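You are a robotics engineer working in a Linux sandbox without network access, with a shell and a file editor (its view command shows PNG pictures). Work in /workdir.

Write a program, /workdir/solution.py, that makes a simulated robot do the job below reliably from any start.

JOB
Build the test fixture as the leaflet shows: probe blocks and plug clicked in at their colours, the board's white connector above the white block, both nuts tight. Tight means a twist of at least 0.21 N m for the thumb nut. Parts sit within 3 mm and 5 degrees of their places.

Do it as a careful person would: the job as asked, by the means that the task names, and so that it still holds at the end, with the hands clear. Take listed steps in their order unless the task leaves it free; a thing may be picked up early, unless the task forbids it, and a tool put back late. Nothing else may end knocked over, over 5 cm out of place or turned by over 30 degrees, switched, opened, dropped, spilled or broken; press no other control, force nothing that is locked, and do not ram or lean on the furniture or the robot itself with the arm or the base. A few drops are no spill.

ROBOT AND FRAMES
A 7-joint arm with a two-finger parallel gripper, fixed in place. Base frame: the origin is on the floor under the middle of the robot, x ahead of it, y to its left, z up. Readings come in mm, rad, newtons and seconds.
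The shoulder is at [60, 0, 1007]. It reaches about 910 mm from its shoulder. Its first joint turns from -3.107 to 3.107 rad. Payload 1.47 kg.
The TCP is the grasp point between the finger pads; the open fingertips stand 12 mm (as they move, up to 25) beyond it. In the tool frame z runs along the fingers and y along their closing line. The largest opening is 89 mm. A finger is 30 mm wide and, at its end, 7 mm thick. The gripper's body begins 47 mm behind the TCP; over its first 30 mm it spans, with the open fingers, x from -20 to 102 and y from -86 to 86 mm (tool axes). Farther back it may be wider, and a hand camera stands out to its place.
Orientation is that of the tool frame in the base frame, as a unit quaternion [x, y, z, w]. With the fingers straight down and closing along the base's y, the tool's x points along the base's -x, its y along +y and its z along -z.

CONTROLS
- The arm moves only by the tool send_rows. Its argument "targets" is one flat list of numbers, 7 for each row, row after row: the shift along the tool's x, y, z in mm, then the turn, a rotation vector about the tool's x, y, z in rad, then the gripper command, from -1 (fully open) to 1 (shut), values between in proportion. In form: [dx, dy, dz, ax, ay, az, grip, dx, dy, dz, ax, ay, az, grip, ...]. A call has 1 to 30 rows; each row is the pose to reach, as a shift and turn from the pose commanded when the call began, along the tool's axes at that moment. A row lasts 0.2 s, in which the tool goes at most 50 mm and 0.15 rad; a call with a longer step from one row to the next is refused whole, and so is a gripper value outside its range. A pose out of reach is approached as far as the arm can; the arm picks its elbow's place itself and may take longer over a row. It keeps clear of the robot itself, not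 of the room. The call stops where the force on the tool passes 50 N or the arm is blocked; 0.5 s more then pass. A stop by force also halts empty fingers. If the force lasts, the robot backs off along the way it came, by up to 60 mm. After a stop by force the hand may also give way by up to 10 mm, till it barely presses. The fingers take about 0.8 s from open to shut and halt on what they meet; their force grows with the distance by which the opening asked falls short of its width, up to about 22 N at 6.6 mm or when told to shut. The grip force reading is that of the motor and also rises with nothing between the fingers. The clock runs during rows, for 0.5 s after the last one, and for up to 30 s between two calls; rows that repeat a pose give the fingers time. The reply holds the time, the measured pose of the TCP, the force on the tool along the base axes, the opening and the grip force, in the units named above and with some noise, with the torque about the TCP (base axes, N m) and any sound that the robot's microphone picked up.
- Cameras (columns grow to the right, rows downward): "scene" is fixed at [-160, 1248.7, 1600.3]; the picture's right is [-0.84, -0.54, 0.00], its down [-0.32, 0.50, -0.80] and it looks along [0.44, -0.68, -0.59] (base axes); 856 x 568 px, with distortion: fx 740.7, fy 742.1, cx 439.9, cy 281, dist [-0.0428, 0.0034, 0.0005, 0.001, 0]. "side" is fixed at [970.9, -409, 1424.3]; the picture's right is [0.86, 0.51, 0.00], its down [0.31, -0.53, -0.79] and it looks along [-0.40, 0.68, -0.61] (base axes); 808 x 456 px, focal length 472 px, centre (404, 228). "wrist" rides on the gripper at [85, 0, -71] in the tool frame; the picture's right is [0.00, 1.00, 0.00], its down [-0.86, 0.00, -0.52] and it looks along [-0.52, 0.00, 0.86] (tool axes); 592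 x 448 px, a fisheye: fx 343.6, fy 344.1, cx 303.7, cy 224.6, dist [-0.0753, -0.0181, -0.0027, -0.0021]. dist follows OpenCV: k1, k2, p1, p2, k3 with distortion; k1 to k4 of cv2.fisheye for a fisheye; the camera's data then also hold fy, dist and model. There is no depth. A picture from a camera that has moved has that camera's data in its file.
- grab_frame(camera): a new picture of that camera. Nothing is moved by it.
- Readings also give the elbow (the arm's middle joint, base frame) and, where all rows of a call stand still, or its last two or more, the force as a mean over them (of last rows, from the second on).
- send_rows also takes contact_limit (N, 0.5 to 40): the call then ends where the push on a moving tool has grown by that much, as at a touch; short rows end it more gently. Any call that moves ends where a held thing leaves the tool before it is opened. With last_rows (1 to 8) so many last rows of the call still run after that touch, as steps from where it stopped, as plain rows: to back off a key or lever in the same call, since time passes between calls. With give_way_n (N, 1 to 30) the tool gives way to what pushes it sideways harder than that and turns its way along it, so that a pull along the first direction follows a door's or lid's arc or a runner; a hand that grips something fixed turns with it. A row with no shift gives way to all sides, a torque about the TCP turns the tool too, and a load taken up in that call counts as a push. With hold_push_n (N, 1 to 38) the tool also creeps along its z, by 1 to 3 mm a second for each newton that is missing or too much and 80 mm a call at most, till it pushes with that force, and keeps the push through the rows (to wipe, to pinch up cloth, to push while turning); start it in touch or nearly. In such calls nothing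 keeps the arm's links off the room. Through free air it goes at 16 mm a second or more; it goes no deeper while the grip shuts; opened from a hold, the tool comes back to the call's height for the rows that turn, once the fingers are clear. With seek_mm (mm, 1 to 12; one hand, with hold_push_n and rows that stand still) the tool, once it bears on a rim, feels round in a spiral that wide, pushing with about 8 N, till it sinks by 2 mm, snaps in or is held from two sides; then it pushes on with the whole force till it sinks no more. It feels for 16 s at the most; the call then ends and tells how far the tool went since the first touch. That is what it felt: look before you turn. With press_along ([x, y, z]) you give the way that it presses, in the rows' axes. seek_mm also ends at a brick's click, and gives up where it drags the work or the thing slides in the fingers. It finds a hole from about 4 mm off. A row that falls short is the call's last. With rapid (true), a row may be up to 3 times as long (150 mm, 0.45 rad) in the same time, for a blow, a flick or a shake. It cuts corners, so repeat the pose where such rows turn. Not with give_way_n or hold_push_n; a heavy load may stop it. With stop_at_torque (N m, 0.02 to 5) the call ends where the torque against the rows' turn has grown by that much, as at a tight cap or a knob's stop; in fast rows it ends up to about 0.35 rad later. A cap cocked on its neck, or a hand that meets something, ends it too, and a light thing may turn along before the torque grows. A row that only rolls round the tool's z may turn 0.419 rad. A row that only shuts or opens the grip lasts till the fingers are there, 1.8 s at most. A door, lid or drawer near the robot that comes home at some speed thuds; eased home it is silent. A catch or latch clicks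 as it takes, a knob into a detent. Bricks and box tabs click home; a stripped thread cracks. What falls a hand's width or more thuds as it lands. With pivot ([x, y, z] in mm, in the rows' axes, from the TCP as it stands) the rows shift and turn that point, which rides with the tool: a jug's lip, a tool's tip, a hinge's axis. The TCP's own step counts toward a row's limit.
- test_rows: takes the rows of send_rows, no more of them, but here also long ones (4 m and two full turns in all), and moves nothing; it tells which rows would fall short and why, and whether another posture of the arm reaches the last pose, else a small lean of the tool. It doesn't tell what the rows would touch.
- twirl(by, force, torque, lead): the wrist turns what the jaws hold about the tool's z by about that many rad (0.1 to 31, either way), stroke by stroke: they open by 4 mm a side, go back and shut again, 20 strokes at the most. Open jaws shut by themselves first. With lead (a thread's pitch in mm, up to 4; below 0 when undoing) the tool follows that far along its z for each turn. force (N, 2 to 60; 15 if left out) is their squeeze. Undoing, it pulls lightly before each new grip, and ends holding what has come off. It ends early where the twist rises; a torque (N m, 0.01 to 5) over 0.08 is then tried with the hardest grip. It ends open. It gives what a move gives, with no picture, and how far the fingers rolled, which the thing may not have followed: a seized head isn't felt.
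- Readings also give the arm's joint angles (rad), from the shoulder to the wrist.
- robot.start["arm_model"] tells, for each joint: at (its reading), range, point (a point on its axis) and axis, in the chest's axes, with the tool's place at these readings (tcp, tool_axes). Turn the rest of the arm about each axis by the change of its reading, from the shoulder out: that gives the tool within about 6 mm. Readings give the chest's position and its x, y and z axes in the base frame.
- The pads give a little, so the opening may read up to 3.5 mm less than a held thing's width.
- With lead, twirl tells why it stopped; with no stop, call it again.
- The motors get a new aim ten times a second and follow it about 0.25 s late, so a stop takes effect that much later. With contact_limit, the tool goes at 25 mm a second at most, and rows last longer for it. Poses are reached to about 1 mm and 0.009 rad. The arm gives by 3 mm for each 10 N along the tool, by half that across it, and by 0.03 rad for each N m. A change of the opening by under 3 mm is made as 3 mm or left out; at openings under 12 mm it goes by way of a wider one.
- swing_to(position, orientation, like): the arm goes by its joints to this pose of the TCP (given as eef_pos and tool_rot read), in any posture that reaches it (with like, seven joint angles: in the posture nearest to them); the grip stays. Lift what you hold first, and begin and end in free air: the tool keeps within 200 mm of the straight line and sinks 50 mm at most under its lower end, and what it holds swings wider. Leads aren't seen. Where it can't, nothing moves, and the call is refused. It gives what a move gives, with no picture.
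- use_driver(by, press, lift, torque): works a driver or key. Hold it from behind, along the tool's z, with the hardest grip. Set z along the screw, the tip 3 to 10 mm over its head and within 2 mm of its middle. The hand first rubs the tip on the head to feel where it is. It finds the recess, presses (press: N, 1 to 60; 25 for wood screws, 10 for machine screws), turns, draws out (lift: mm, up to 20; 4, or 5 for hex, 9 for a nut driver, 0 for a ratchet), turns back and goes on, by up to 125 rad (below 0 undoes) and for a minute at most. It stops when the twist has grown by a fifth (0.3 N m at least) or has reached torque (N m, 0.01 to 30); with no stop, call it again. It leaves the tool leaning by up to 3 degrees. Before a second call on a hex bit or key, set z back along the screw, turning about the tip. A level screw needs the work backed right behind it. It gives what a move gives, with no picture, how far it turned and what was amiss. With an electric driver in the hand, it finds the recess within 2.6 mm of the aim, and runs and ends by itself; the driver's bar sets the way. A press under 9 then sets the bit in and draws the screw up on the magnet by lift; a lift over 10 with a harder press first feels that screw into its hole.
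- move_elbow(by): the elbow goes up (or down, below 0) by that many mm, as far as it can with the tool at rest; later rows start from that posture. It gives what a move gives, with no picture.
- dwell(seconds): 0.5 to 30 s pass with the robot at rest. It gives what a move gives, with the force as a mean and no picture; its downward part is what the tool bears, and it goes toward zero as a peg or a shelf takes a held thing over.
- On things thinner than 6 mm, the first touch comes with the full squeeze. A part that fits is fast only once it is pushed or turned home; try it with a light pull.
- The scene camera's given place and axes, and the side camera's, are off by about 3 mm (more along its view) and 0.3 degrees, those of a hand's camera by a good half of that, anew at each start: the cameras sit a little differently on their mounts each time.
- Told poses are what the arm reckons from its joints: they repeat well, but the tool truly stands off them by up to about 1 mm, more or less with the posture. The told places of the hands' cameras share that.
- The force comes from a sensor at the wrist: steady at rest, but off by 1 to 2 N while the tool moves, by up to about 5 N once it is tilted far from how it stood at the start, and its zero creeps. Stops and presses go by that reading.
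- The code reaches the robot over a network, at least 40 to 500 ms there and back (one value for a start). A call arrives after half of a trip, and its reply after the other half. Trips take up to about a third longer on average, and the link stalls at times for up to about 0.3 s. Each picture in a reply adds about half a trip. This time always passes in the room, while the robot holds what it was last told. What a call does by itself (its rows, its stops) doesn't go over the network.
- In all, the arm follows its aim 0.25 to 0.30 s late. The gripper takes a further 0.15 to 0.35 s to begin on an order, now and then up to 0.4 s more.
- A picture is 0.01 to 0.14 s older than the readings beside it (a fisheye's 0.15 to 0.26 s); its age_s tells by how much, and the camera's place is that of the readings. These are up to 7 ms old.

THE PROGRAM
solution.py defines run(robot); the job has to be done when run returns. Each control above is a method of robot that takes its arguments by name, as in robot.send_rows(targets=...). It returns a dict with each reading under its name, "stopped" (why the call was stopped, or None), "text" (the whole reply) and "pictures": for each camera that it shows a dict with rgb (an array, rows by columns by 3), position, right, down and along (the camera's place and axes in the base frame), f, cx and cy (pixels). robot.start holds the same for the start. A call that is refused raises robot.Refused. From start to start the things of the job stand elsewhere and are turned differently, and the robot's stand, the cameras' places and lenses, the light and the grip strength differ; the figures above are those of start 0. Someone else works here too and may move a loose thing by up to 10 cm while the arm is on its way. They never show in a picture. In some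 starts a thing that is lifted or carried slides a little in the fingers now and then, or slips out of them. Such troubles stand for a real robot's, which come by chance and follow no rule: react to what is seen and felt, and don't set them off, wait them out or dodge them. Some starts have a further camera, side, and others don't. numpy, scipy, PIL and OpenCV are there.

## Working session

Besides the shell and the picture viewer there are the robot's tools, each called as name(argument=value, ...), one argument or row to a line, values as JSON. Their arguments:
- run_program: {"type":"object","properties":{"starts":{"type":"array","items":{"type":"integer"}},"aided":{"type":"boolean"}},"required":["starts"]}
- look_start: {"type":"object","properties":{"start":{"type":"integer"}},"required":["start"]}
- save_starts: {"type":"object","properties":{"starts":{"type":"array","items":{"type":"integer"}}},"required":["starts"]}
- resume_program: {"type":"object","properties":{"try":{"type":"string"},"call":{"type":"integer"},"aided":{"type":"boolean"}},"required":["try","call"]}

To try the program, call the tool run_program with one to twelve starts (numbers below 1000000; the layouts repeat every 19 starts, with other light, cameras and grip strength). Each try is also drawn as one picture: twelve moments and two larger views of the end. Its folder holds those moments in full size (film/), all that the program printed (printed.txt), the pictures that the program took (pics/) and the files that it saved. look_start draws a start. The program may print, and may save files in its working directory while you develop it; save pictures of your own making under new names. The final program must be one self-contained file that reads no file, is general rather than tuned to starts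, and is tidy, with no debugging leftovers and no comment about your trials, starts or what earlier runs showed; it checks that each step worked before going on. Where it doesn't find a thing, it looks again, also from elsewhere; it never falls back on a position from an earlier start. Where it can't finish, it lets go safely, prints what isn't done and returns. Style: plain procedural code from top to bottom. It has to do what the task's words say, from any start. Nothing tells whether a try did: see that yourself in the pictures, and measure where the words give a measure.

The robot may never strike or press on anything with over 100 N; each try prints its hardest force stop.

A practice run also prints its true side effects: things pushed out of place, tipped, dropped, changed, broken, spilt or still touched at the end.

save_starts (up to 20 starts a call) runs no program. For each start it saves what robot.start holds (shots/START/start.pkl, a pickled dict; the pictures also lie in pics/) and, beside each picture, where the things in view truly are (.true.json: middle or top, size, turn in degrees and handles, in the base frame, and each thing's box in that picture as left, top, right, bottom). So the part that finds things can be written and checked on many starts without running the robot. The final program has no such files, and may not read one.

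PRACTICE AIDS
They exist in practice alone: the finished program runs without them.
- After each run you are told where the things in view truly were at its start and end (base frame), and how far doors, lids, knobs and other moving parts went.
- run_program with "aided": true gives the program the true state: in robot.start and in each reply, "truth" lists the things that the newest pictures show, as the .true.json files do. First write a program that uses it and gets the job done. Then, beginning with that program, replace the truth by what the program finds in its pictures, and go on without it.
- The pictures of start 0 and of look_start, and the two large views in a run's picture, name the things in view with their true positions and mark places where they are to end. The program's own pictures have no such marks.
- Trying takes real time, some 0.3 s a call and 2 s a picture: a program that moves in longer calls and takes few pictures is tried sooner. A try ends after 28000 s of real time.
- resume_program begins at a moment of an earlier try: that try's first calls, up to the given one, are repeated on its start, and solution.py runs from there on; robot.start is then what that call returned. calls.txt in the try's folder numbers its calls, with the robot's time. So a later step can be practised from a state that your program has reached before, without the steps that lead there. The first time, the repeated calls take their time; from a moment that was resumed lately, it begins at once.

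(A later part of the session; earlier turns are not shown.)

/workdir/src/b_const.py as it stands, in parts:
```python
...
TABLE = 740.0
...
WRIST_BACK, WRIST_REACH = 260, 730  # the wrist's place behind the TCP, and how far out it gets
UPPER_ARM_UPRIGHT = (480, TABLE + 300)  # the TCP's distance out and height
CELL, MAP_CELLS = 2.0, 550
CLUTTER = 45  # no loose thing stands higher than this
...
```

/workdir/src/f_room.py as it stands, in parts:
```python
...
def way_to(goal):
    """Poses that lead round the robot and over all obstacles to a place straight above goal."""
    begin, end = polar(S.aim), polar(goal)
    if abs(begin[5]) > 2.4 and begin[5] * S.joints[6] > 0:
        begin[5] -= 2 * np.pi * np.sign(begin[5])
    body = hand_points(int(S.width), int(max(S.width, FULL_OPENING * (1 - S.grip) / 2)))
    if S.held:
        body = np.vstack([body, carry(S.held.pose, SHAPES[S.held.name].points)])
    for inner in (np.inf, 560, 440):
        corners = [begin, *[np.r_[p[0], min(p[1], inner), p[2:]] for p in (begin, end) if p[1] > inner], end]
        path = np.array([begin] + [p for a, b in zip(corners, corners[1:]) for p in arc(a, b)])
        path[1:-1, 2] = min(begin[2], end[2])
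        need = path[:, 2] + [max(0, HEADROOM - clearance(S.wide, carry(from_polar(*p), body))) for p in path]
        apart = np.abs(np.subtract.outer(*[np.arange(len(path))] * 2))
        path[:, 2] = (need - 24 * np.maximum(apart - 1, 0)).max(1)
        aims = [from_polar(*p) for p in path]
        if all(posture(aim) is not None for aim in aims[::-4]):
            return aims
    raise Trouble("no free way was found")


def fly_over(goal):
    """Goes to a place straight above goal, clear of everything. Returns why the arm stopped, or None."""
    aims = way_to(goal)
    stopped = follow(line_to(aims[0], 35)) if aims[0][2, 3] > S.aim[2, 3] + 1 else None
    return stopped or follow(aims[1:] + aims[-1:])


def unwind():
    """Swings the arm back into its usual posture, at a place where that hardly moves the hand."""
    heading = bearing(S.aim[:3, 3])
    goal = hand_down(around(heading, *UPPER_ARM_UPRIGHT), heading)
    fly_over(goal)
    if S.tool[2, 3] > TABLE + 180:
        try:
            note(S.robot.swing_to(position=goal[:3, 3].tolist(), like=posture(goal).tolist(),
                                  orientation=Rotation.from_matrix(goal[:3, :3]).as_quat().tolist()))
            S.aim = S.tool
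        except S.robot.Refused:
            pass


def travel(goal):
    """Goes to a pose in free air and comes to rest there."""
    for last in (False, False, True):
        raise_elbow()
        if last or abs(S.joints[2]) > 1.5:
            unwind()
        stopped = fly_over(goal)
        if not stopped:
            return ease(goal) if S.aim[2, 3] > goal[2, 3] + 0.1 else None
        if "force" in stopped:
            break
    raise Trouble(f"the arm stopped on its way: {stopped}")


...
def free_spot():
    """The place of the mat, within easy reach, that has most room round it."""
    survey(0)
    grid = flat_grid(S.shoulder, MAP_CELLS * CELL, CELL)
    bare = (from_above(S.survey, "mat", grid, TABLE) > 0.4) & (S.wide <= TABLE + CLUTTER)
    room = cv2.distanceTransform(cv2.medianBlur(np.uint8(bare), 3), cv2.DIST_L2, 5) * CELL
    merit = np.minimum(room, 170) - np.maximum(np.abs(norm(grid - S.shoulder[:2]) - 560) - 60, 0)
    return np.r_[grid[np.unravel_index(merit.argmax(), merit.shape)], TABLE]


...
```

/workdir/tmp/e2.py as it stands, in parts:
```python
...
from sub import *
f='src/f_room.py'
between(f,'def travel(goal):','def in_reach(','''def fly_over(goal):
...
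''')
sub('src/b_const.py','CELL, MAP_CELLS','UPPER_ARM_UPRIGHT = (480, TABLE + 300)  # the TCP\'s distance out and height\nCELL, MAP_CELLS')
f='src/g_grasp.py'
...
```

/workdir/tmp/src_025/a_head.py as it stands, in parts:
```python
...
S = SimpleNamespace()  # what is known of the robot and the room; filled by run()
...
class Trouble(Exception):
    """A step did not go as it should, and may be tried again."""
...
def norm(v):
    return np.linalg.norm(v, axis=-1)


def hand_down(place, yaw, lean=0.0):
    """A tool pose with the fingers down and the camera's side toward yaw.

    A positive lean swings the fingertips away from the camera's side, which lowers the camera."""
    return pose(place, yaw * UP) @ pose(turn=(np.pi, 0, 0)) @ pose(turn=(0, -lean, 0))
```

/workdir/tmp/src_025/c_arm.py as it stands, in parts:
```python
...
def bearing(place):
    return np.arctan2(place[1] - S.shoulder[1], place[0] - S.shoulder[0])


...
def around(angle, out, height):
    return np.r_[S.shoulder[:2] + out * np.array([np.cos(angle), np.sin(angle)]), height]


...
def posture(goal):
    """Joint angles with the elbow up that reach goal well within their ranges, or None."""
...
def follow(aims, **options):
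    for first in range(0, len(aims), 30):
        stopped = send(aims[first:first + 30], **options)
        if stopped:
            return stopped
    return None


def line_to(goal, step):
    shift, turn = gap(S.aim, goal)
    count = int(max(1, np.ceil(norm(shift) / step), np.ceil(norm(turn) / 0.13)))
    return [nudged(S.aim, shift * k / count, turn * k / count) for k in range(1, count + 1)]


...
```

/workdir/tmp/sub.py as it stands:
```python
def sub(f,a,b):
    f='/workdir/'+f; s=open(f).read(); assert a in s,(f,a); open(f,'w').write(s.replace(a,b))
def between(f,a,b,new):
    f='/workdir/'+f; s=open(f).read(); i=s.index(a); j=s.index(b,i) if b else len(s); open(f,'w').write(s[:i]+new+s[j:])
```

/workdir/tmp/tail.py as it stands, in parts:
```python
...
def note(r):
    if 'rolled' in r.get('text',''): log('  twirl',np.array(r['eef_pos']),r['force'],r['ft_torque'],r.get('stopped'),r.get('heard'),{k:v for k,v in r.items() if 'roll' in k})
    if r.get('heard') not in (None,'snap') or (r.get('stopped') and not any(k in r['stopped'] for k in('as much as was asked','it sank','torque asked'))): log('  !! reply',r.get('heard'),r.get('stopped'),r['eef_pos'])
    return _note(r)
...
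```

```bash
cd /workdir && sed 's/stopped None chest.*//' runs/033_start140/log.txt | cut -c1-200
```

```text
[0 0s] start [ 1.38 -0.12  0.02  1.81  0.    1.46 -1.74] elbow [  61.9   15.9 1304.3] [   1.41  440.8  1095.2 ]
[1 3s] swing like [ 0.6   0.45  0.    1.23  0.    1.46 -0.  ] 
[1 3s] after swing [ 0.6   0.45  0.    1.23  0.    1.46 -0.01] elbow [ 204.1   98.  1248.1] [   0.6   599.72 1040.3 ]
[1 3s] --- A: swing from near to far
[2 8s] f1 [ 1.59  0.62  0.54  1.35 -0.31  1.27  0.18] elbow [  28.9  204.9 1219.9] [  1.97 622.09 939.3 ]
[3 11s] f2 [ 0.32  0.56  1.98  2.47 -0.9   0.73  0.79] elbow [ 174.   89. 1267.] [  2.25 446.92 924.1 ]
[4 12s] elbow up [ 0.3   0.53  2.    2.47 -0.87  0.71  0.76] elbow [ 169.1   83.1 1271.1] [  2.25 447.24 924.1 ]
[5 16s] in [-1.1   1.2   2.44  2.54 -0.96  1.36  0.78] elbow [ 208.1 -215.  1149.9] [   0.9   350.82 1049.7 ]
[6 18s] elbow up [-2.03  0.81  2.98  2.62 -0.2   0.89  0.16] elbow [ -12.  -162.9 1246. ] [   0.91  351.12 1049.9 ]
[7 22s] swing like [ 0.6   0.45  0.    1.23  0.    1.46 -0.  ] 
[7 22s] after swing [ 0.59  0.46  0.02  1.22 -0.01  1.47  0.01] elbow [ 206.    98.9 1247. ] [   0.6   600.45 1039.8 ]
[8 23s] out [ 0.59  0.73  0.02  0.79 -0.01  1.62  0.01] elbow [ 254.1  131.  1190. ] [   0.6   649.71 1039.9 ]
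[9 24s] elbow up [ 0.59  0.73  0.02  0.79 -0.01  1.62  0.01] elbow [ 254.1  131.1 1191.1] [   0.6   649.57 1040.3 ]
[9 24s] --- B: swing at far
[10 30s] f1 [ 1.63  0.58  0.48  1.38 -0.27  1.24  0.16] elbow [  23.8  197.9 1226. ] [  1.97 619.33 939.1 ]
[11 32s] f2 [ 0.3   0.54  2.    2.48 -0.89  0.71  0.77] elbow [ 171.   84. 1270.] [  2.25 444.07 921.8 ]
[12 34s] elbow up [ 0.3   0.54  2.    2.48 -0.89  0.71  0.77] elbow [ 171.   84. 1270.] [  2.25 443.93 921.7 ]
[13 37s] in [-1.1   1.22  2.45  2.55 -0.97  1.36  0.78] elbow [ 207.9 -219.2 1145.1] [   0.9   348.88 1049.2 ]
[14 39s] elbow up [-1.91  0.85  2.88  2.62 -0.31  0.91  0.25] elbow [  12.  -181.  1238.1] [   0.9   349.03 1048.9 ]
[15 42s] out [-2.03 -0.55  2.36  1.23  0.38  1.5  -0.21] elbow [ 173.9  150.  1237.1] [   0.6   599.59 1040.1 ]
[16 43s] elbow up [-2.15 -0.5   2.56  1.24  0.27  1.47 -0.15] elbow [ 181.1  134.  1243.2] [   0.6   599.54 1040.3 ]
[17 47s] swing like [ 0.6   0.45  0.    1.23  0.    1.46 -0.  ] 
[17 47s] after swing [ 0.59  0.45  0.02  1.23 -0.01  1.46  0.01] elbow [ 204.9   99.2 1247. ] [   0.6   600.09 1039.9 ]
[18 48s] out [ 0.59  0.73  0.02  0.78 -0.01  1.62 -0.  ] elbow [ 255.   132.2 1189.2] [   0.6   649.68 1040.1 ]
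[19 49s] elbow up [ 0.59  0.74  0.02  0.78 -0.01  1.62  0.  ] elbow [ 255.   132.2 1189.2] [   0.6   649.74 1039.9 ]
[19 49s] --- D: swing at near
[20 54s] f1 [ 1.63  0.57  0.48  1.39 -0.27  1.24  0.15] elbow [  24.9  197.  1227.8] [  1.97 616.37 939.9 ]
[21 57s] f2 [ 0.38  0.65  1.96  2.48 -1.    0.81  0.85] elbow [ 192.   105.1 1252. ] [  2.26 441.26 923.3 ]
[22 58s] elbow up [ 0.35  0.61  1.97  2.48 -0.96  0.78  0.82] elbow [ 185.1   96.9 1259.1] [  2.26 441.71 923.3 ]
[23 62s] in [-1.07  1.25  2.44  2.54 -0.99  1.4   0.79] elbow [ 218.2 -217.  1135.8] [   0.9   348.52 1049.7 ]
[24 64s] elbow up [-1.98  0.84  2.93  2.63 -0.24  0.9   0.18] elbow [  -4.  -171.8 1241.1] [   0.9  348.6 1049.2]
[26 70s] swing like [ 0.6  -0.34  0.    2.17  0.    1.31 -0.  ] 
[26 70s] after swing [ 0.6  -0.33  0.    2.17 -0.    1.31  0.  ] elbow [  22.   -26.1 1300.9] [   0.6   379.97 1039.5 ]
[27 72s] out [ 0.59  0.74  0.02  0.76 -0.01  1.63  0.  ] elbow [ 256.   133.  1186.9] [   0.6   650.01 1040.7 ]
[28 73s] elbow up [ 0.59  0.74  0.02  0.76 -0.01  1.63  0.  ] elbow [ 256.   132.9 1188. ] [   0.6   649.79 1040.7 ]
[28 73s] --- E: swing at 530
[29 79s] f1 [ 1.63  0.59  0.48  1.37 -0.28  1.25  0.16] elbow [  23.9  200.1 1224.8] [  1.97 621.22 942.2 ]
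[30 81s] f2 [ 0.26  0.5   2.03  2.48 -0.84  0.69  0.74] elbow [ 164.9   76.9 1275. ] [  2.25 446.25 926.  ]
[31 82s] elbow up [ 0.26  0.51  2.03  2.48 -0.84  0.7   0.74] elbow [ 164.9   76.9 1275. ] [  2.25 446.08 926.  ]
[32 86s] in [-1.11  1.21  2.44  2.54 -0.95  1.35  0.77] elbow [ 205.  -218.1 1148.1] [   0.9  349.5 1050.5]
[33 88s] elbow up [-2.04  0.83  2.98  2.62 -0.18  0.89  0.15] elbow [ -13.9 -163.8 1243.9] [   0.9   350.05 1050.6 ]
[34 90s] out [-1.93 -0.22  2.45  1.61  0.15  1.36 -0.1 ] elbow [ 127.9   84.9 1284.1] [   0.6   530.13 1040.2 ]
[35 91s] elbow up [-1.93 -0.22  2.45  1.62  0.15  1.36 -0.1 ] elbow [ 127.9   84.9 1284.1] [   0.6  529.8 1040.4]
[36 95s] swing like [ 0.6   0.18  0.    1.62  0.    1.35 -0.  ] 
[36 95s] after swing [0.6  0.18 0.   1.61 0.   1.35 0.  ] elbow [ 146.    58.  1286.1] [   0.6   530.11 1040.1 ]
[37 96s] out [ 0.59  0.75  0.01  0.75 -0.01  1.64  0.  ] elbow [ 256.9  133.9 1185.7] [   0.6   649.93 1039.6 ]
[38 97s] elbow up [ 0.59  0.75  0.01  0.75 -0.01  1.64  0.  ] elbow [ 256.9  133.9 1185.7] [   0.6   649.57 1040.4 ]
[38 97s] --- F: swing from far to near
[39 102s] f1 [ 1.63  0.58  0.48  1.38 -0.27  1.24  0.16] elbow [  23.9  199.  1225.8] [  1.97 619.16 938.7 ]
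[40 105s] f2 [ 0.28  0.53  2.01  2.49 -0.87  0.71  0.77] elbow [ 169.9   80.8 1272. ] [  2.25 443.37 922.7 ]
[41 106s] elbow up [ 0.28  0.53  2.01  2.48 -0.87  0.71  0.77] elbow [ 170.1   82.2 1271.1] [  2.25 443.82 923.  ]
[42 110s] in [-1.11  1.22  2.44  2.55 -0.96  1.36  0.78] elbow [ 206.9 -219.1 1146. ] [   0.9   349.18 1049.1 ]
[43 112s] elbow up [-1.96  0.84  2.92  2.62 -0.26  0.9   0.2 ] elbow [   0.  -173.9 1241.2] [   0.9   349.44 1049.  ]
[44 114s] out [-2.04 -0.55  2.38  1.22  0.37  1.51 -0.2 ] elbow [ 176.9  150.1 1236.1] [   0.6   600.12 1039.3 ]
[45 116s] elbow up [-2.16 -0.5   2.58  1.23  0.27  1.48 -0.15] elbow [ 183.1  134.2 1242.1] [   0.6   600.09 1040.2 ]
[46 119s] swing like [ 0.6  -0.34  0.    2.17  0.    1.31 -0.  ] 
[46 119s] after swing [ 0.59 -0.34  0.    2.17  0.    1.31 -0.  ] elbow [  20.9  -25.9 1300.9] [   0.6   379.85 1040.3 ]
[47 122s] out [ 0.59  0.75  0.02  0.76 -0.02  1.64  0.01] elbow [ 257.2  133.2 1187.1] [   0.6   649.99 1039.9 ]
[48 123s] elbow up [ 0.59  0.74  0.02  0.76 -0.02  1.64  0.01] elbow [ 257.2  133.2 1187.1] [   0.6   649.87 1039.8 ]
```

```bash
cd /workdir && cat tmp/sub.py && python - <<'E'
exec(open('tmp/sub.py').read())
sub('src/b_const.py','UPPER_ARM_UPRIGHT = (480, TABLE + 300)  # the TCP\'s distance out and height\n','EASY_BEARING = 1.5  # farther round, the arm has to dodge its own stand\n')
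between('src/f_room.py','def unwind():','def travel(goal):','''def unwind():
    """Swings the arm back into its usual posture, high over the bench."""
    heading = np.clip(bearing(S.aim[:3, 3]), -EASY_BEARING, EASY_BEARING)
    goal = hand_down(around(heading, 540, TABLE + 300), heading)
    fly_over(goal)
    if S.tool[2, 3] > TABLE + 180:
        goal[2, 3] = max(goal[2, 3], S.tool[2, 3])
        try:
            note(S.robot.swing_to(position=goal[:3, 3].tolist(), like=[heading, 0.2, 0, 1.6, 0, 1.35, 0],
                                  orientation=Rotation.from_matrix(goal[:3, :3]).as_quat().tolist()))
            S.aim = S.tool
        except S.robot.Refused:
            pass


''')
sub('src/f_room.py','''        if all(posture(aim) is not None for aim in aims[::-4]):
            return aims
    raise Trouble("no free way was found")
''','''        if all(posture(aim) is not None for aim in aims[::-4]):
            break
    if posture(aims[-1]) is None:
        raise Trouble("no free way was found")
    return aims
''')
sub('src/f_room.py','''    merit = np.minimum(room, 170) - np.maximum(np.abs(norm(grid - S.shoulder[:2]) - 560) - 60, 0)
''','''    merit = (np.minimum(room, 170) - np.maximum(np.abs(norm(grid - S.shoulder[:2]) - 560) - 60, 0)
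             - 400 * np.maximum(np.abs(bearing(grid.transpose(2, 0, 1))) - EASY_BEARING, 0))
''')
E
sed -n '/^def way_to/,/^def in_reach/p' src/f_room.py; cat tmp/lint.py | head -40
```

```text
def sub(f,a,b):
    f='/workdir/'+f; s=open(f).read(); assert a in s,(f,a); open(f,'w').write(s.replace(a,b))
def between(f,a,b,new):
    f='/workdir/'+f; s=open(f).read(); i=s.index(a); j=s.index(b,i) if b else len(s); open(f,'w').write(s[:i]+new+s[j:])
def way_to(goal):
    """Poses that lead round the robot and over all obstacles to a place straight above goal."""
    begin, end = polar(S.aim), polar(goal)
    if abs(begin[5]) > 2.4 and begin[5] * S.joints[6] > 0:
        begin[5] -= 2 * np.pi * np.sign(begin[5])
    body = hand_points(int(S.width), int(max(S.width, FULL_OPENING * (1 - S.grip) / 2)))
    if S.held:
        body = np.vstack([body, carry(S.held.pose, SHAPES[S.held.name].points)])
    for inner in (np.inf, 560, 440):
        corners = [begin, *[np.r_[p[0], min(p[1], inner), p[2:]] for p in (begin, end) if p[1] > inner], end]
        path = np.array([begin] + [p for a, b in zip(corners, corners[1:]) for p in arc(a, b)])
        path[1:-1, 2] = min(begin[2], end[2])
        need = path[:, 2] + [max(0, HEADROOM - clearance(S.wide, carry(from_polar(*p), body))) for p in path]
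        apart = np.abs(np.subtract.outer(*[np.arange(len(path))] * 2))
        path[:, 2] = (need - 24 * np.maximum(apart - 1, 0)).max(1)
        aims = [from_polar(*p) for p in path]
        if all(posture(aim) is not None for aim in aims[::-4]):
            break
    if posture(aims[-1]) is None:
        raise Trouble("no free way was found")
    return aims


def fly_over(goal):
    """Goes to a place straight above goal, clear of everything. Returns why the arm stopped, or None."""
    aims = way_to(goal)
    stopped = follow(line_to(aims[0], 35)) if aims[0][2, 3] > S.aim[2, 3] + 1 else None
    return stopped or follow(aims[1:] + aims[-1:])


def unwind():
    """Swings the arm back into its usual posture, high over the bench."""
    heading = np.clip(bearing(S.aim[:3, 3]), -EASY_BEARING, EASY_BEARING)
    goal = hand_down(around(heading, 540, TABLE + 300), heading)
    fly_over(goal)
    if S.tool[2, 3] > TABLE + 180:
        goal[2, 3] = max(goal[2, 3], S.tool[2, 3])
        try:
            note(S.robot.swing_to(position=goal[:3, 3].tolist(), like=[heading, 0.2, 0, 1.6, 0, 1.35, 0],
                                  orientation=Rotation.from_matrix(goal[:3, :3]).as_quat().tolist()))
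            S.aim = S.tool
        except S.robot.Refused:
            pass


def travel(goal):
    """Goes to a pose in free air and comes to rest there."""
    for last in (False, False, True):
        raise_elbow()
        if last or abs(S.joints[2]) > 1.5:
            unwind()
        stopped = fly_over(goal)
        if not stopped:
            return ease(goal) if S.aim[2, 3] > goal[2, 3] + 0.1 else None
        if "force" in stopped:
            break
    raise Trouble(f"the arm stopped on its way: {stopped}")


def in_reach(goal):
import ast,builtins,sys,inspect
src=open('/workdir/solution.py').read().split('# ======== dev')[0]; tree=ast.parse(src); G={}; exec(src,G)
used=set()
for fn in [n for n in ast.walk(tree) if isinstance(n,ast.FunctionDef)]:
    for n in ast.walk(fn):
        if isinstance(n,ast.Name) and isinstance(n.ctx,ast.Load): used.add(n.id)
for fn in [n for n in tree.body if isinstance(n,ast.FunctionDef)]:
    loc={n.id for n in ast.walk(fn) if isinstance(n,ast.Name) and not isinstance(n.ctx,ast.Load)}|{a.arg for n in ast.walk(fn) if isinstance(n,ast.arguments) for a in n.args+n.kwonlyargs+[x for x in(n.vararg,n.kwarg) if x]}|{n.name for n in ast.walk(fn) if isinstance(n,(ast.FunctionDef,ast.ExceptHandler))}
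    for n in ast.walk(fn):
        if isinstance(n,ast.Name) and n.id not in loc and n.id not in G and not hasattr(builtins,n.id): print('undefined',n.id,n.lineno)
        if isinstance(n,ast.Call) and isinstance(n.func,ast.Name) and n.func.id in loc-{fn.name} and inspect.isfunction(G.get(n.func.id)): print('shadowed',n.func.id,n.lineno)
        if isinstance(n,ast.Call) and isinstance(n.func,ast.Name) and n.func.id not in loc and inspect.isfunction(G.get(n.func.id)) and not any(isinstance(a,ast.Starred) for a in n.args) and all(k.arg for k in n.keywords):
            try: inspect.signature(G[n.func.id]).bind(*n.args,**{k.arg:0 for k in n.keywords})
            except TypeError as e: print('call',n.func.id,n.lineno,e)
allused={n.id for n in ast.walk(tree) if isinstance(n,ast.Name) and isinstance(n.ctx,ast.Load)}
print('unused',[k for k in G if k not in allused and k!='run' and not k.startswith('__')]); print('long',[i+1 for i,l in enumerate(src.splitlines()) if len(l)>120])
```

```bash
cd /workdir && python - <<'E'
exec(open('tmp/sub.py').read())
sub('src/f_room.py','''    return stopped or follow(aims[1:] + aims[-1:])
''','''    if stopped in (None, "fell short"):  # at the edge of its reach, the arm gains height as it comes in
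        stopped = follow(line_to(aims[1], 49) + aims[2:] + aims[-1:])
    return stopped
''')
E
python tmp/mk.py && python tmp/lint.py
```

```text
1629 lines
unused []
long []
```

run_program(
  starts=[140,148,159,167,152,153,155,156,161,165],
  aided=true,
)

```text
start 140: the program ran to its end; ended at 887 s after 599 calls; force stops 0; side effects: fx board is still touched; picture: runs/034_start140/film.png
truly, at the start (base frame, mm): fixture base middle [300.0, 506.0, 805.0], turned 0.0 degrees; brown carrier plate middle [570.0, 485.0, 756.0], turned 0.0 degrees; sample board middle [539.0, 601.0, 758.0], turned 17.0 degrees; clear pressure plate middle [0.0, 740.0, 757.0], turned -92.0 degrees; short brass spacer middle [81.0, 497.0, 757.0], turned 145.0 degrees; long black spacer middle [-9.0, 376.0, 760.0], turned -134.0 degrees; locating pin middle [182.0, 390.0, 752.0], turned -162.0 degrees; short brass spacer middle [67.0, 590.0, 751.0], turned 47.0 degrees; long black spacer middle [-67.0, 560.0, 760.0], turned 71.0 degrees; locating pin middle [274.0, 664.0, 752.0], turned -180.0 degrees; red probe block middle [-65.0, 328.0, 759.0], turned 22.0 degrees; yellow probe block middle [213.0, 317.0, 759.0], turned -119.0 degrees; blue probe block middle [54.0, 408.0, 759.0], turned 17.0 degrees; white probe block middle [30.0, 308.0, 759.0], turned -124.0 degrees; orange coding plug middle [535.0, 308.0, 753.0], turned 105.0 degrees; thumb nut middle [641.0, 354.0, 748.0], turned -46.0 degrees
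truly, at the end (base frame, mm): fixture base middle [300.0, 506.0, 805.0], turned 0.0 degrees; brown carrier plate middle [301.0, 506.0, 798.0], turned 0.0 degrees; sample board middle [507.0, 577.0, 906.0], turned 7.0 degrees; clear pressure plate middle [0.0, 740.0, 757.0], turned -92.0 degrees; short brass spacer middle [408.0, 506.0, 783.0], turned 160.0 degrees; long black spacer middle [-9.0, 376.0, 760.0], turned -134.0 degrees; locating pin middle [218.0, 506.0, 807.0], turned 64.0 degrees; short brass spacer middle [192.0, 507.0, 783.0], turned 5.0 degrees; long black spacer middle [-67.0, 560.0, 760.0], turned 71.0 degrees; locating pin middle [382.0, 506.0, 807.0], turned -134.0 degrees; red probe block middle [249.0, 506.0, 793.0], turned 0.0 degrees; yellow probe block middle [283.0, 506.0, 793.0], turned 180.0 degrees; blue probe block middle [317.0, 506.0, 793.0], turned 180.0 degrees; white probe block middle [351.0, 506.0, 793.0], turned 0.0 degrees; orange coding plug middle [212.0, 460.0, 787.0], turned 0.0 degrees; thumb nut middle [641.0, 354.0, 748.0], turned -46.0 degrees
the pin is no longer where it was; trying again
the arm stopped on its way: fell short; trying again
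no free way was found; trying again
no free way was found; trying again
no free way was found; trying again
no free way was found; trying again
no free way was found; trying again
no free way was found; trying again
no free way was found; trying again
no free way was found; trying again
no free way was found; trying again
no free way was found; trying again
Stopped: no free way was found. Not done: board, black spacer, black spacer, clear plate, nut, nut
no free way was found; trying again
The hand could not be withdrawn: no free way was found.
calls 584 pics 93 time 886.5 real 1063

start 148: the program ran to its end; ended at 1260 s after 636 calls; force stops 0; side effects: none; picture: runs/034_start148/film.png
truly, at the start (base frame, mm): fixture base middle [478.0, 386.0, 805.0], turned 19.0 degrees; brown carrier plate middle [665.0, 114.0, 756.0], turned -45.0 degrees; sample board middle [767.0, 150.0, 763.0], turned 117.0 degrees; clear pressure plate middle [395.0, 751.0, 757.0], turned -95.0 degrees; short brass spacer middle [418.0, 558.0, 751.0], turned 11.0 degrees; long black spacer middle [298.0, 441.0, 760.0], turned -46.0 degrees; locating pin middle [378.0, 547.0, 752.0], turned 59.0 degrees; short brass spacer middle [119.0, 439.0, 751.0], turned -126.0 degrees; long black spacer middle [182.0, 547.0, 760.0], turned 151.0 degrees; locating pin middle [383.0, 187.0, 752.0], turned -124.0 degrees; red probe block middle [208.0, 497.0, 759.0], turned -46.0 degrees; yellow probe block middle [201.0, 386.0, 759.0], turned 99.0 degrees; blue probe block middle [128.0, 632.0, 759.0], turned -157.0 degrees; white probe block middle [260.0, 414.0, 759.0], turned 125.0 degrees; orange coding plug middle [484.0, 172.0, 753.0], turned -33.0 degrees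; thumb nut middle [526.0, 77.0, 748.0], turned 26.0 degrees
truly, at the end (base frame, mm): fixture base middle [478.0, 386.0, 805.0], turned 19.0 degrees; brown carrier plate middle [478.0, 386.0, 798.0], turned 19.0 degrees; sample board middle [478.0, 386.0, 824.0], turned 19.0 degrees; clear pressure plate middle [478.0, 386.0, 833.0], turned -161.0 degrees; short brass spacer middle [580.0, 421.0, 783.0], turned -18.0 degrees; long black spacer middle [376.0, 352.0, 822.0], turned -63.0 degrees; short brass spacer middle [376.0, 352.0, 783.0], turned -165.0 degrees; long black spacer middle [581.0, 421.0, 822.0], turned 103.0 degrees; locating pin middle [556.0, 412.0, 807.0], turned -134.0 degrees; red probe block middle [430.0, 370.0, 793.0], turned -161.0 degrees; yellow probe block middle [462.0, 381.0, 793.0], turned 19.0 degrees; blue probe block middle [494.0, 392.0, 793.0], turned 19.0 degrees; white probe block middle [526.0, 403.0, 793.0], turned -161.0 degrees; orange coding plug middle [410.0, 314.0, 787.0], turned -161.0 degrees; thumb nut middle [376.0, 351.0, 858.0], turned 53.0 degrees; thumb nut middle [580.0, 421.0, 858.0], turned 19.0 degrees
The fixture is built and both nuts are tight.
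calls 636 pics 93 time 1260.4 real 1640

start 159: the program ran to its end; ended at 1369 s after 650 calls; force stops 0; side effects: none; picture: runs/034_start159/film.png
truly, at the start (base frame, mm): fixture base middle [300.0, 506.0, 805.0], turned 0.0 degrees; brown carrier plate middle [570.0, 485.0, 756.0], turned 0.0 degrees; sample board middle [539.0, 601.0, 758.0], turned 17.0 degrees; clear pressure plate middle [0.0, 740.0, 757.0], turned -92.0 degrees; short brass spacer middle [81.0, 497.0, 757.0], turned 145.0 degrees; long black spacer middle [-9.0, 376.0, 760.0], turned -134.0 degrees; locating pin middle [182.0, 390.0, 752.0], turned -162.0 degrees; short brass spacer middle [67.0, 590.0, 751.0], turned 47.0 degrees; long black spacer middle [-67.0, 560.0, 760.0], turned 71.0 degrees; locating pin middle [274.0, 664.0, 752.0], turned -180.0 degrees; red probe block middle [-65.0, 328.0, 759.0], turned 22.0 degrees; yellow probe block middle [213.0, 317.0, 759.0], turned -119.0 degrees; blue probe block middle [54.0, 408.0, 759.0], turned 17.0 degrees; white probe block middle [30.0, 308.0, 759.0], turned -124.0 degrees; orange coding plug middle [535.0, 308.0, 753.0], turned 105.0 degrees; thumb nut middle [641.0, 354.0, 748.0], turned -46.0 degrees
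truly, at the end (base frame, mm): fixture base middle [300.0, 506.0, 805.0], turned 0.0 degrees; brown carrier plate middle [300.0, 506.0, 798.0], turned 0.0 degrees; sample board middle [300.0, 506.0, 824.0], turned 0.0 degrees; clear pressure plate middle [301.0, 506.0, 833.0], turned -180.0 degrees; short brass spacer middle [408.0, 506.0, 783.0], turned 160.0 degrees; long black spacer middle [192.0, 507.0, 822.0], turned -166.0 degrees; locating pin middle [382.0, 506.0, 807.0], turned 123.0 degrees; short brass spacer middle [192.0, 506.0, 783.0], turned 19.0 degrees; long black spacer middle [408.0, 506.0, 822.0], turned 30.0 degrees; locating pin middle [218.0, 506.0, 807.0], turned -150.0 degrees; red probe block middle [249.0, 506.0, 793.0], turned 0.0 degrees; yellow probe block middle [283.0, 506.0, 793.0], turned 180.0 degrees; blue probe block middle [317.0, 506.0, 793.0], turned 180.0 degrees; white probe block middle [351.0, 506.0, 793.0], turned 0.0 degrees; orange coding plug middle [212.0, 460.0, 787.0], turned -1.0 degrees; thumb nut middle [192.0, 506.0, 858.0], turned -26.0 degrees
The fixture is built and both nuts are tight.
calls 650 pics 91 time 1369.2 real 1780

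start 167: the program ran to its end; ended at 1219 s after 612 calls; force stops 0; side effects: none; picture: runs/034_start167/film.png
truly, at the start (base frame, mm): fixture base middle [478.0, 386.0, 805.0], turned 19.0 degrees; brown carrier plate middle [665.0, 114.0, 756.0], turned -45.0 degrees; sample board middle [767.0, 150.0, 763.0], turned 117.0 degrees; clear pressure plate middle [395.0, 751.0, 757.0], turned -95.0 degrees; short brass spacer middle [418.0, 558.0, 751.0], turned 11.0 degrees; long black spacer middle [298.0, 441.0, 760.0], turned -46.0 degrees; locating pin middle [378.0, 547.0, 752.0], turned 59.0 degrees; short brass spacer middle [119.0, 439.0, 751.0], turned -126.0 degrees; long black spacer middle [182.0, 547.0, 760.0], turned 151.0 degrees; locating pin middle [383.0, 187.0, 752.0], turned -124.0 degrees; red probe block middle [208.0, 497.0, 759.0], turned -46.0 degrees; yellow probe block middle [201.0, 386.0, 759.0], turned 99.0 degrees; blue probe block middle [128.0, 632.0, 759.0], turned -157.0 degrees; white probe block middle [260.0, 415.0, 759.0], turned 125.0 degrees; orange coding plug middle [484.0, 173.0, 753.0], turned -33.0 degrees; thumb nut middle [526.0, 77.0, 748.0], turned 26.0 degrees
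truly, at the end (base frame, mm): fixture base middle [478.0, 386.0, 805.0], turned 19.0 degrees; brown carrier plate middle [478.0, 386.0, 798.0], turned 19.0 degrees; sample board middle [478.0, 387.0, 824.0], turned 19.0 degrees; clear pressure plate middle [478.0, 386.0, 833.0], turned -161.0 degrees; short brass spacer middle [580.0, 421.0, 783.0], turned -18.0 degrees; long black spacer middle [375.0, 351.0, 822.0], turned -64.0 degrees; short brass spacer middle [376.0, 352.0, 783.0], turned -164.0 degrees; long black spacer middle [580.0, 422.0, 822.0], turned 103.0 degrees; locating pin middle [555.0, 413.0, 807.0], turned -119.0 degrees; red probe block middle [430.0, 370.0, 793.0], turned -161.0 degrees; yellow probe block middle [462.0, 381.0, 793.0], turned 19.0 degrees; blue probe block middle [494.0, 392.0, 793.0], turned 19.0 degrees; white probe block middle [526.0, 403.0, 793.0], turned -161.0 degrees; orange coding plug middle [409.0, 314.0, 787.0], turned -161.0 degrees; thumb nut middle [376.0, 351.0, 858.0], turned 33.0 degrees; thumb nut middle [580.0, 421.0, 858.0], turned 19.0 degrees
The fixture is built and both nuts are tight.
calls 612 pics 93 time 1218.9 real 1666

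start 152: the program ran to its end; ended at 1392 s after 637 calls; force stops 0; side effects: none; picture: runs/034_start152/film.png
truly, at the start (base frame, mm): fixture base middle [585.0, 359.0, 805.0], turned -3.0 degrees; brown carrier plate middle [754.0, 79.0, 756.0], turned -45.0 degrees; sample board middle [800.0, 178.0, 764.0], turned -45.0 degrees; clear pressure plate middle [436.0, 699.0, 757.0], turned -136.0 degrees; short brass spacer middle [423.0, 554.0, 751.0], turned 25.0 degrees; long black spacer middle [235.0, 506.0, 760.0], turned 98.0 degrees; locating pin middle [369.0, 433.0, 752.0], turned -165.0 degrees; short brass spacer middle [153.0, 478.0, 751.0], turned 83.0 degrees; long black spacer middle [385.0, 233.0, 760.0], turned -157.0 degrees; locating pin middle [303.0, 312.0, 752.0], turned -114.0 degrees; red probe block middle [279.0, 437.0, 759.0], turned -142.0 degrees; yellow probe block middle [416.0, 263.0, 759.0], turned -144.0 degrees; blue probe block middle [243.0, 670.0, 759.0], turned -94.0 degrees; white probe block middle [320.0, 366.0, 759.0], turned 4.0 degrees; orange coding plug middle [546.0, 116.0, 753.0], turned 38.0 degrees; thumb nut middle [668.0, -34.0, 748.0], turned -138.0 degrees
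truly, at the end (base frame, mm): fixture base middle [585.0, 359.0, 805.0], turned -3.0 degrees; brown carrier plate middle [585.0, 359.0, 798.0], turned -3.0 degrees; sample board middle [585.0, 360.0, 824.0], turned -3.0 degrees; clear pressure plate middle [586.0, 360.0, 833.0], turned 177.0 degrees; short brass spacer middle [477.0, 365.0, 783.0], turned 68.0 degrees; long black spacer middle [478.0, 365.0, 822.0], turned 65.0 degrees; locating pin middle [503.0, 363.0, 807.0], turned 131.0 degrees; short brass spacer middle [693.0, 352.0, 783.0], turned -72.0 degrees; long black spacer middle [693.0, 353.0, 822.0], turned -159.0 degrees; locating pin middle [667.0, 355.0, 807.0], turned -163.0 degrees; red probe block middle [534.0, 362.0, 793.0], turned 177.0 degrees; yellow probe block middle [568.0, 360.0, 793.0], turned 176.0 degrees; blue probe block middle [602.0, 358.0, 793.0], turned -3.0 degrees; white probe block middle [636.0, 356.0, 793.0], turned 176.0 degrees; orange coding plug middle [494.0, 318.0, 788.0], turned -3.0 degrees; thumb nut middle [478.0, 366.0, 858.0], turned -125.0 degrees
The fixture is built and both nuts are tight.
calls 637 pics 92 time 1392.3 real 1718

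start 153: the program ran to its end; ended at 1343 s after 641 calls; force stops 0; side effects: none; picture: runs/034_start153/film.png
truly, at the start (base frame, mm): fixture base middle [549.0, 269.0, 805.0], turned -136.0 degrees; brown carrier plate middle [682.0, -107.0, 744.0], turned -35.0 degrees; sample board middle [800.0, 36.0, 764.0], turned -45.0 degrees; clear pressure plate middle [450.0, 589.0, 757.0], turned -58.0 degrees; short brass spacer middle [241.0, 580.0, 751.0], turned 141.0 degrees; long black spacer middle [133.0, 474.0, 760.0], turned 122.0 degrees; locating pin middle [676.0, 124.0, 752.0], turned -57.0 degrees; short brass spacer middle [193.0, 392.0, 751.0], turned -102.0 degrees; long black spacer middle [418.0, 274.0, 760.0], turned -32.0 degrees; locating pin middle [281.0, 303.0, 752.0], turned 26.0 degrees; red probe block middle [284.0, 371.0, 759.0], turned 100.0 degrees; yellow probe block middle [387.0, 192.0, 759.0], turned -38.0 degrees; blue probe block middle [247.0, 411.0, 759.0], turned -12.0 degrees; white probe block middle [352.0, 129.0, 759.0], turned 0.0 degrees; orange coding plug middle [611.0, 171.0, 753.0], turned 144.0 degrees; thumb nut middle [526.0, -14.0, 748.0], turned 52.0 degrees
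truly, at the end (base frame, mm): fixture base middle [549.0, 269.0, 805.0], turned -136.0 degrees; brown carrier plate middle [549.0, 269.0, 798.0], turned 44.0 degrees; sample board middle [548.0, 269.0, 824.0], turned -136.0 degrees; clear pressure plate middle [549.0, 269.0, 833.0], turned -136.0 degrees; short brass spacer middle [472.0, 194.0, 783.0], turned 96.0 degrees; long black spacer middle [626.0, 344.0, 822.0], turned 74.0 degrees; locating pin middle [607.0, 326.0, 807.0], turned -28.0 degrees; short brass spacer middle [627.0, 344.0, 783.0], turned 138.0 degrees; long black spacer middle [471.0, 194.0, 822.0], turned -37.0 degrees; red probe block middle [585.0, 304.0, 793.0], turned -136.0 degrees; yellow probe block middle [561.0, 281.0, 793.0], turned -136.0 degrees; blue probe block middle [536.0, 257.0, 793.0], turned 44.0 degrees; white probe block middle [512.0, 233.0, 793.0], turned 44.0 degrees; orange coding plug middle [580.0, 363.0, 787.0], turned -136.0 degrees; thumb nut middle [626.0, 344.0, 858.0], turned 50.0 degrees; thumb nut middle [471.0, 194.0, 858.0], turned 68.0 degrees
The fixture is built and both nuts are tight.
calls 641 pics 94 time 1342.9 real 1781

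start 155: the program ran to its end; ended at 1461 s after 707 calls; force stops 0; side effects: none; picture: runs/034_start155/film.png
truly, at the start (base frame, mm): fixture base middle [473.0, -259.0, 805.0], turned 97.0 degrees; brown carrier plate middle [436.0, -538.0, 756.0], turned -93.0 degrees; sample board middle [590.0, -550.0, 760.0], turned -106.0 degrees; clear pressure plate middle [613.0, 47.0, 757.0], turned 82.0 degrees; short brass spacer middle [445.0, 216.0, 751.0], turned 31.0 degrees; long black spacer middle [281.0, -248.0, 760.0], turned -6.0 degrees; locating pin middle [344.0, -366.0, 752.0], turned 130.0 degrees; short brass spacer middle [599.0, -161.0, 751.0], turned -34.0 degrees; long black spacer middle [492.0, 54.0, 766.0], turned 169.0 degrees; locating pin middle [511.0, 232.0, 752.0], turned -158.0 degrees; red probe block middle [415.0, -75.0, 759.0], turned -27.0 degrees; yellow probe block middle [345.0, -210.0, 759.0], turned 71.0 degrees; blue probe block middle [343.0, 129.0, 759.0], turned 116.0 degrees; white probe block middle [349.0, -47.0, 759.0], turned 11.0 degrees; orange coding plug middle [307.0, -478.0, 753.0], turned 130.0 degrees; thumb nut middle [363.0, -589.0, 748.0], turned -89.0 degrees
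truly, at the end (base frame, mm): fixture base middle [473.0, -259.0, 805.0], turned 97.0 degrees; brown carrier plate middle [472.0, -260.0, 798.0], turned -83.0 degrees; sample board middle [471.0, -260.0, 824.0], turned 97.0 degrees; clear pressure plate middle [473.0, -259.0, 833.0], turned -83.0 degrees; short brass spacer middle [459.0, -152.0, 783.0], turned 8.0 degrees; long black spacer middle [486.0, -366.0, 822.0], turned -1.0 degrees; locating pin middle [462.0, -179.0, 807.0], turned 103.0 degrees; short brass spacer middle [486.0, -366.0, 783.0], turned -29.0 degrees; long black spacer middle [460.0, -152.0, 822.0], turned 146.0 degrees; red probe block middle [479.0, -310.0, 793.0], turned -83.0 degrees; yellow probe block middle [475.0, -276.0, 793.0], turned -83.0 degrees; blue probe block middle [471.0, -242.0, 793.0], turned 97.0 degrees; white probe block middle [466.0, -209.0, 793.0], turned 97.0 degrees; orange coding plug middle [529.0, -341.0, 787.0], turned 97.0 degrees; thumb nut middle [486.0, -366.0, 858.0], turned -97.0 degrees; thumb nut middle [459.0, -152.0, 858.0], turned 25.0 degrees
the plug is no longer where it was; trying again
the red block slipped out of the fingers; trying again
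the white block slipped out of the fingers; trying again
The fixture is built and both nuts are tight.
calls 707 pics 106 time 1461.2 real 1849

start 156: the program ran to its end; ended at 1343 s after 677 calls; force stops 0; side effects: none; picture: runs/034_start156/film.png
truly, at the start (base frame, mm): fixture base middle [650.0, 69.0, 805.0], turned 44.0 degrees; brown carrier plate middle [807.0, -98.0, 756.0], turned -45.0 degrees; sample board middle [892.0, 29.0, 758.0], turned -133.0 degrees; clear pressure plate middle [461.0, 403.0, 757.0], turned -49.0 degrees; short brass spacer middle [639.0, 322.0, 751.0], turned -105.0 degrees; long black spacer middle [589.0, 252.0, 760.0], turned -127.0 degrees; locating pin middle [677.0, 246.0, 752.0], turned -82.0 degrees; short brass spacer middle [612.0, 352.0, 751.0], turned 106.0 degrees; long black spacer middle [327.0, 284.0, 760.0], turned -48.0 degrees; locating pin middle [531.0, 93.0, 752.0], turned 56.0 degrees; red probe block middle [308.0, 203.0, 759.0], turned 173.0 degrees; yellow probe block middle [386.0, 170.0, 759.0], turned 151.0 degrees; blue probe block middle [201.0, 381.0, 759.0], turned 17.0 degrees; white probe block middle [411.0, 266.0, 759.0], turned -49.0 degrees; orange coding plug middle [656.0, -149.0, 753.0], turned -19.0 degrees; thumb nut middle [712.0, -98.0, 748.0], turned -133.0 degrees
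truly, at the end (base frame, mm): fixture base middle [650.0, 69.0, 805.0], turned 44.0 degrees; brown carrier plate middle [650.0, 69.0, 798.0], turned 44.0 degrees; sample board middle [650.0, 69.0, 824.0], turned 44.0 degrees; clear pressure plate middle [650.0, 68.0, 833.0], turned -136.0 degrees; short brass spacer middle [572.0, -7.0, 783.0], turned -55.0 degrees; long black spacer middle [572.0, -6.0, 822.0], turned -158.0 degrees; locating pin middle [708.0, 126.0, 807.0], turned -54.0 degrees; short brass spacer middle [727.0, 144.0, 783.0], turned -120.0 degrees; long black spacer middle [728.0, 144.0, 822.0], turned -75.0 degrees; locating pin middle [591.0, 12.0, 807.0], turned 69.0 degrees; red probe block middle [613.0, 33.0, 793.0], turned -136.0 degrees; yellow probe block middle [637.0, 57.0, 793.0], turned -136.0 degrees; blue probe block middle [662.0, 81.0, 793.0], turned -136.0 degrees; white probe block middle [686.0, 104.0, 793.0], turned -136.0 degrees; orange coding plug middle [618.0, -25.0, 787.0], turned -136.0 degrees; thumb nut middle [727.0, 144.0, 858.0], turned -134.0 degrees
The fixture is built and both nuts are tight.
calls 677 pics 106 time 1342.6 real 1772

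start 161: the program ran to its end; ended at 1399 s after 650 calls; force stops 0; side effects: none; picture: runs/034_start161/film.png
truly, at the start (base frame, mm): fixture base middle [570.0, 358.0, 805.0], turned -45.0 degrees; brown carrier plate middle [736.0, 114.0, 756.0], turned -45.0 degrees; sample board middle [845.0, 179.0, 761.0], turned -78.0 degrees; clear pressure plate middle [354.0, 703.0, 757.0], turned 109.0 degrees; short brass spacer middle [216.0, 643.0, 751.0], turned 63.0 degrees; long black spacer middle [324.0, 333.0, 760.0], turned 40.0 degrees; locating pin middle [138.0, 617.0, 752.0], turned -164.0 degrees; short brass spacer middle [398.0, 332.0, 751.0], turned -166.0 degrees; long black spacer middle [505.0, 260.0, 760.0], turned -109.0 degrees; locating pin middle [482.0, 221.0, 752.0], turned 38.0 degrees; red probe block middle [363.0, 384.0, 759.0], turned -84.0 degrees; yellow probe block middle [313.0, 446.0, 759.0], turned -43.0 degrees; blue probe block middle [225.0, 472.0, 759.0], turned 64.0 degrees; white probe block middle [254.0, 410.0, 759.0], turned 119.0 degrees; orange coding plug middle [583.0, 197.0, 753.0], turned 78.0 degrees; thumb nut middle [602.0, 35.0, 748.0], turned 98.0 degrees
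truly, at the end (base frame, mm): fixture base middle [570.0, 358.0, 805.0], turned -45.0 degrees; brown carrier plate middle [570.0, 357.0, 798.0], turned -45.0 degrees; sample board middle [570.0, 358.0, 824.0], turned -45.0 degrees; clear pressure plate middle [570.0, 358.0, 833.0], turned -45.0 degrees; short brass spacer middle [646.0, 281.0, 783.0], turned -133.0 degrees; long black spacer middle [493.0, 434.0, 822.0], turned 11.0 degrees; locating pin middle [512.0, 416.0, 807.0], turned 76.0 degrees; short brass spacer middle [493.0, 434.0, 783.0], turned -158.0 degrees; long black spacer middle [646.0, 282.0, 822.0], turned -108.0 degrees; locating pin middle [628.0, 300.0, 807.0], turned -35.0 degrees; red probe block middle [534.0, 394.0, 793.0], turned 135.0 degrees; yellow probe block middle [558.0, 370.0, 793.0], turned 135.0 degrees; blue probe block middle [582.0, 346.0, 793.0], turned 135.0 degrees; white probe block middle [606.0, 322.0, 793.0], turned -45.0 degrees; orange coding plug middle [475.0, 387.0, 787.0], turned -44.0 degrees; thumb nut middle [494.0, 434.0, 858.0], turned 115.0 degrees
the white block is no longer where it was; trying again
the carrier slipped out of the fingers; trying again
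The fixture is built and both nuts are tight.
calls 650 pics 98 time 1398.5 real 1779

start 165: the program ran to its end; ended at 1319 s after 689 calls; force stops 0; side effects: none; picture: runs/034_start165/film.png
truly, at the start (base frame, mm): fixture base middle [467.0, -203.0, 805.0], turned -27.0 degrees; brown carrier plate middle [451.0, -475.0, 756.0], turned -93.0 degrees; sample board middle [541.0, -490.0, 764.0], turned -90.0 degrees; clear pressure plate middle [647.0, 130.0, 757.0], turned -165.0 degrees; short brass spacer middle [294.0, 78.0, 751.0], turned -1.0 degrees; long black spacer middle [425.0, 148.0, 760.0], turned -43.0 degrees; locating pin middle [592.0, -17.0, 752.0], turned 70.0 degrees; short brass spacer middle [558.0, 250.0, 751.0], turned 58.0 degrees; long black spacer middle [373.0, 13.0, 760.0], turned 83.0 degrees; locating pin middle [451.0, 260.0, 752.0], turned 57.0 degrees; red probe block middle [313.0, 24.0, 759.0], turned 41.0 degrees; yellow probe block middle [381.0, -48.0, 759.0], turned -133.0 degrees; blue probe block middle [336.0, 173.0, 759.0], turned 48.0 degrees; white probe block middle [383.0, 60.0, 759.0], turned 21.0 degrees; orange coding plug middle [347.0, -441.0, 753.0], turned -128.0 degrees; thumb nut middle [287.0, -560.0, 748.0], turned -4.0 degrees
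truly, at the end (base frame, mm): fixture base middle [467.0, -203.0, 805.0], turned -27.0 degrees; brown carrier plate middle [468.0, -203.0, 798.0], turned -27.0 degrees; sample board middle [468.0, -203.0, 824.0], turned -27.0 degrees; clear pressure plate middle [468.0, -203.0, 833.0], turned 153.0 degrees; short brass spacer middle [371.0, -153.0, 783.0], turned -20.0 degrees; long black spacer middle [563.0, -253.0, 822.0], turned -94.0 degrees; short brass spacer middle [563.0, -253.0, 783.0], turned -4.0 degrees; long black spacer middle [371.0, -154.0, 822.0], turned 53.0 degrees; red probe block middle [422.0, -180.0, 793.0], turned -27.0 degrees; yellow probe block middle [452.0, -195.0, 793.0], turned 153.0 degrees; blue probe block middle [482.0, -211.0, 793.0], turned 153.0 degrees; white probe block middle [512.0, -227.0, 793.0], turned 153.0 degrees; orange coding plug middle [368.0, -204.0, 787.0], turned 153.0 degrees; thumb nut middle [563.0, -253.0, 858.0], turned 5.0 degrees; thumb nut middle [371.0, -154.0, 858.0], turned 112.0 degrees; leaflet middle [753.0, -213.0, 873.0], turned -84.0 degrees
the yellow block slipped out of the fingers; trying again
the nut slipped out of the fingers; trying again
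The fixture is built and both nuts are tight.
calls 689 pics 104 time 1319.0 real 1699
```

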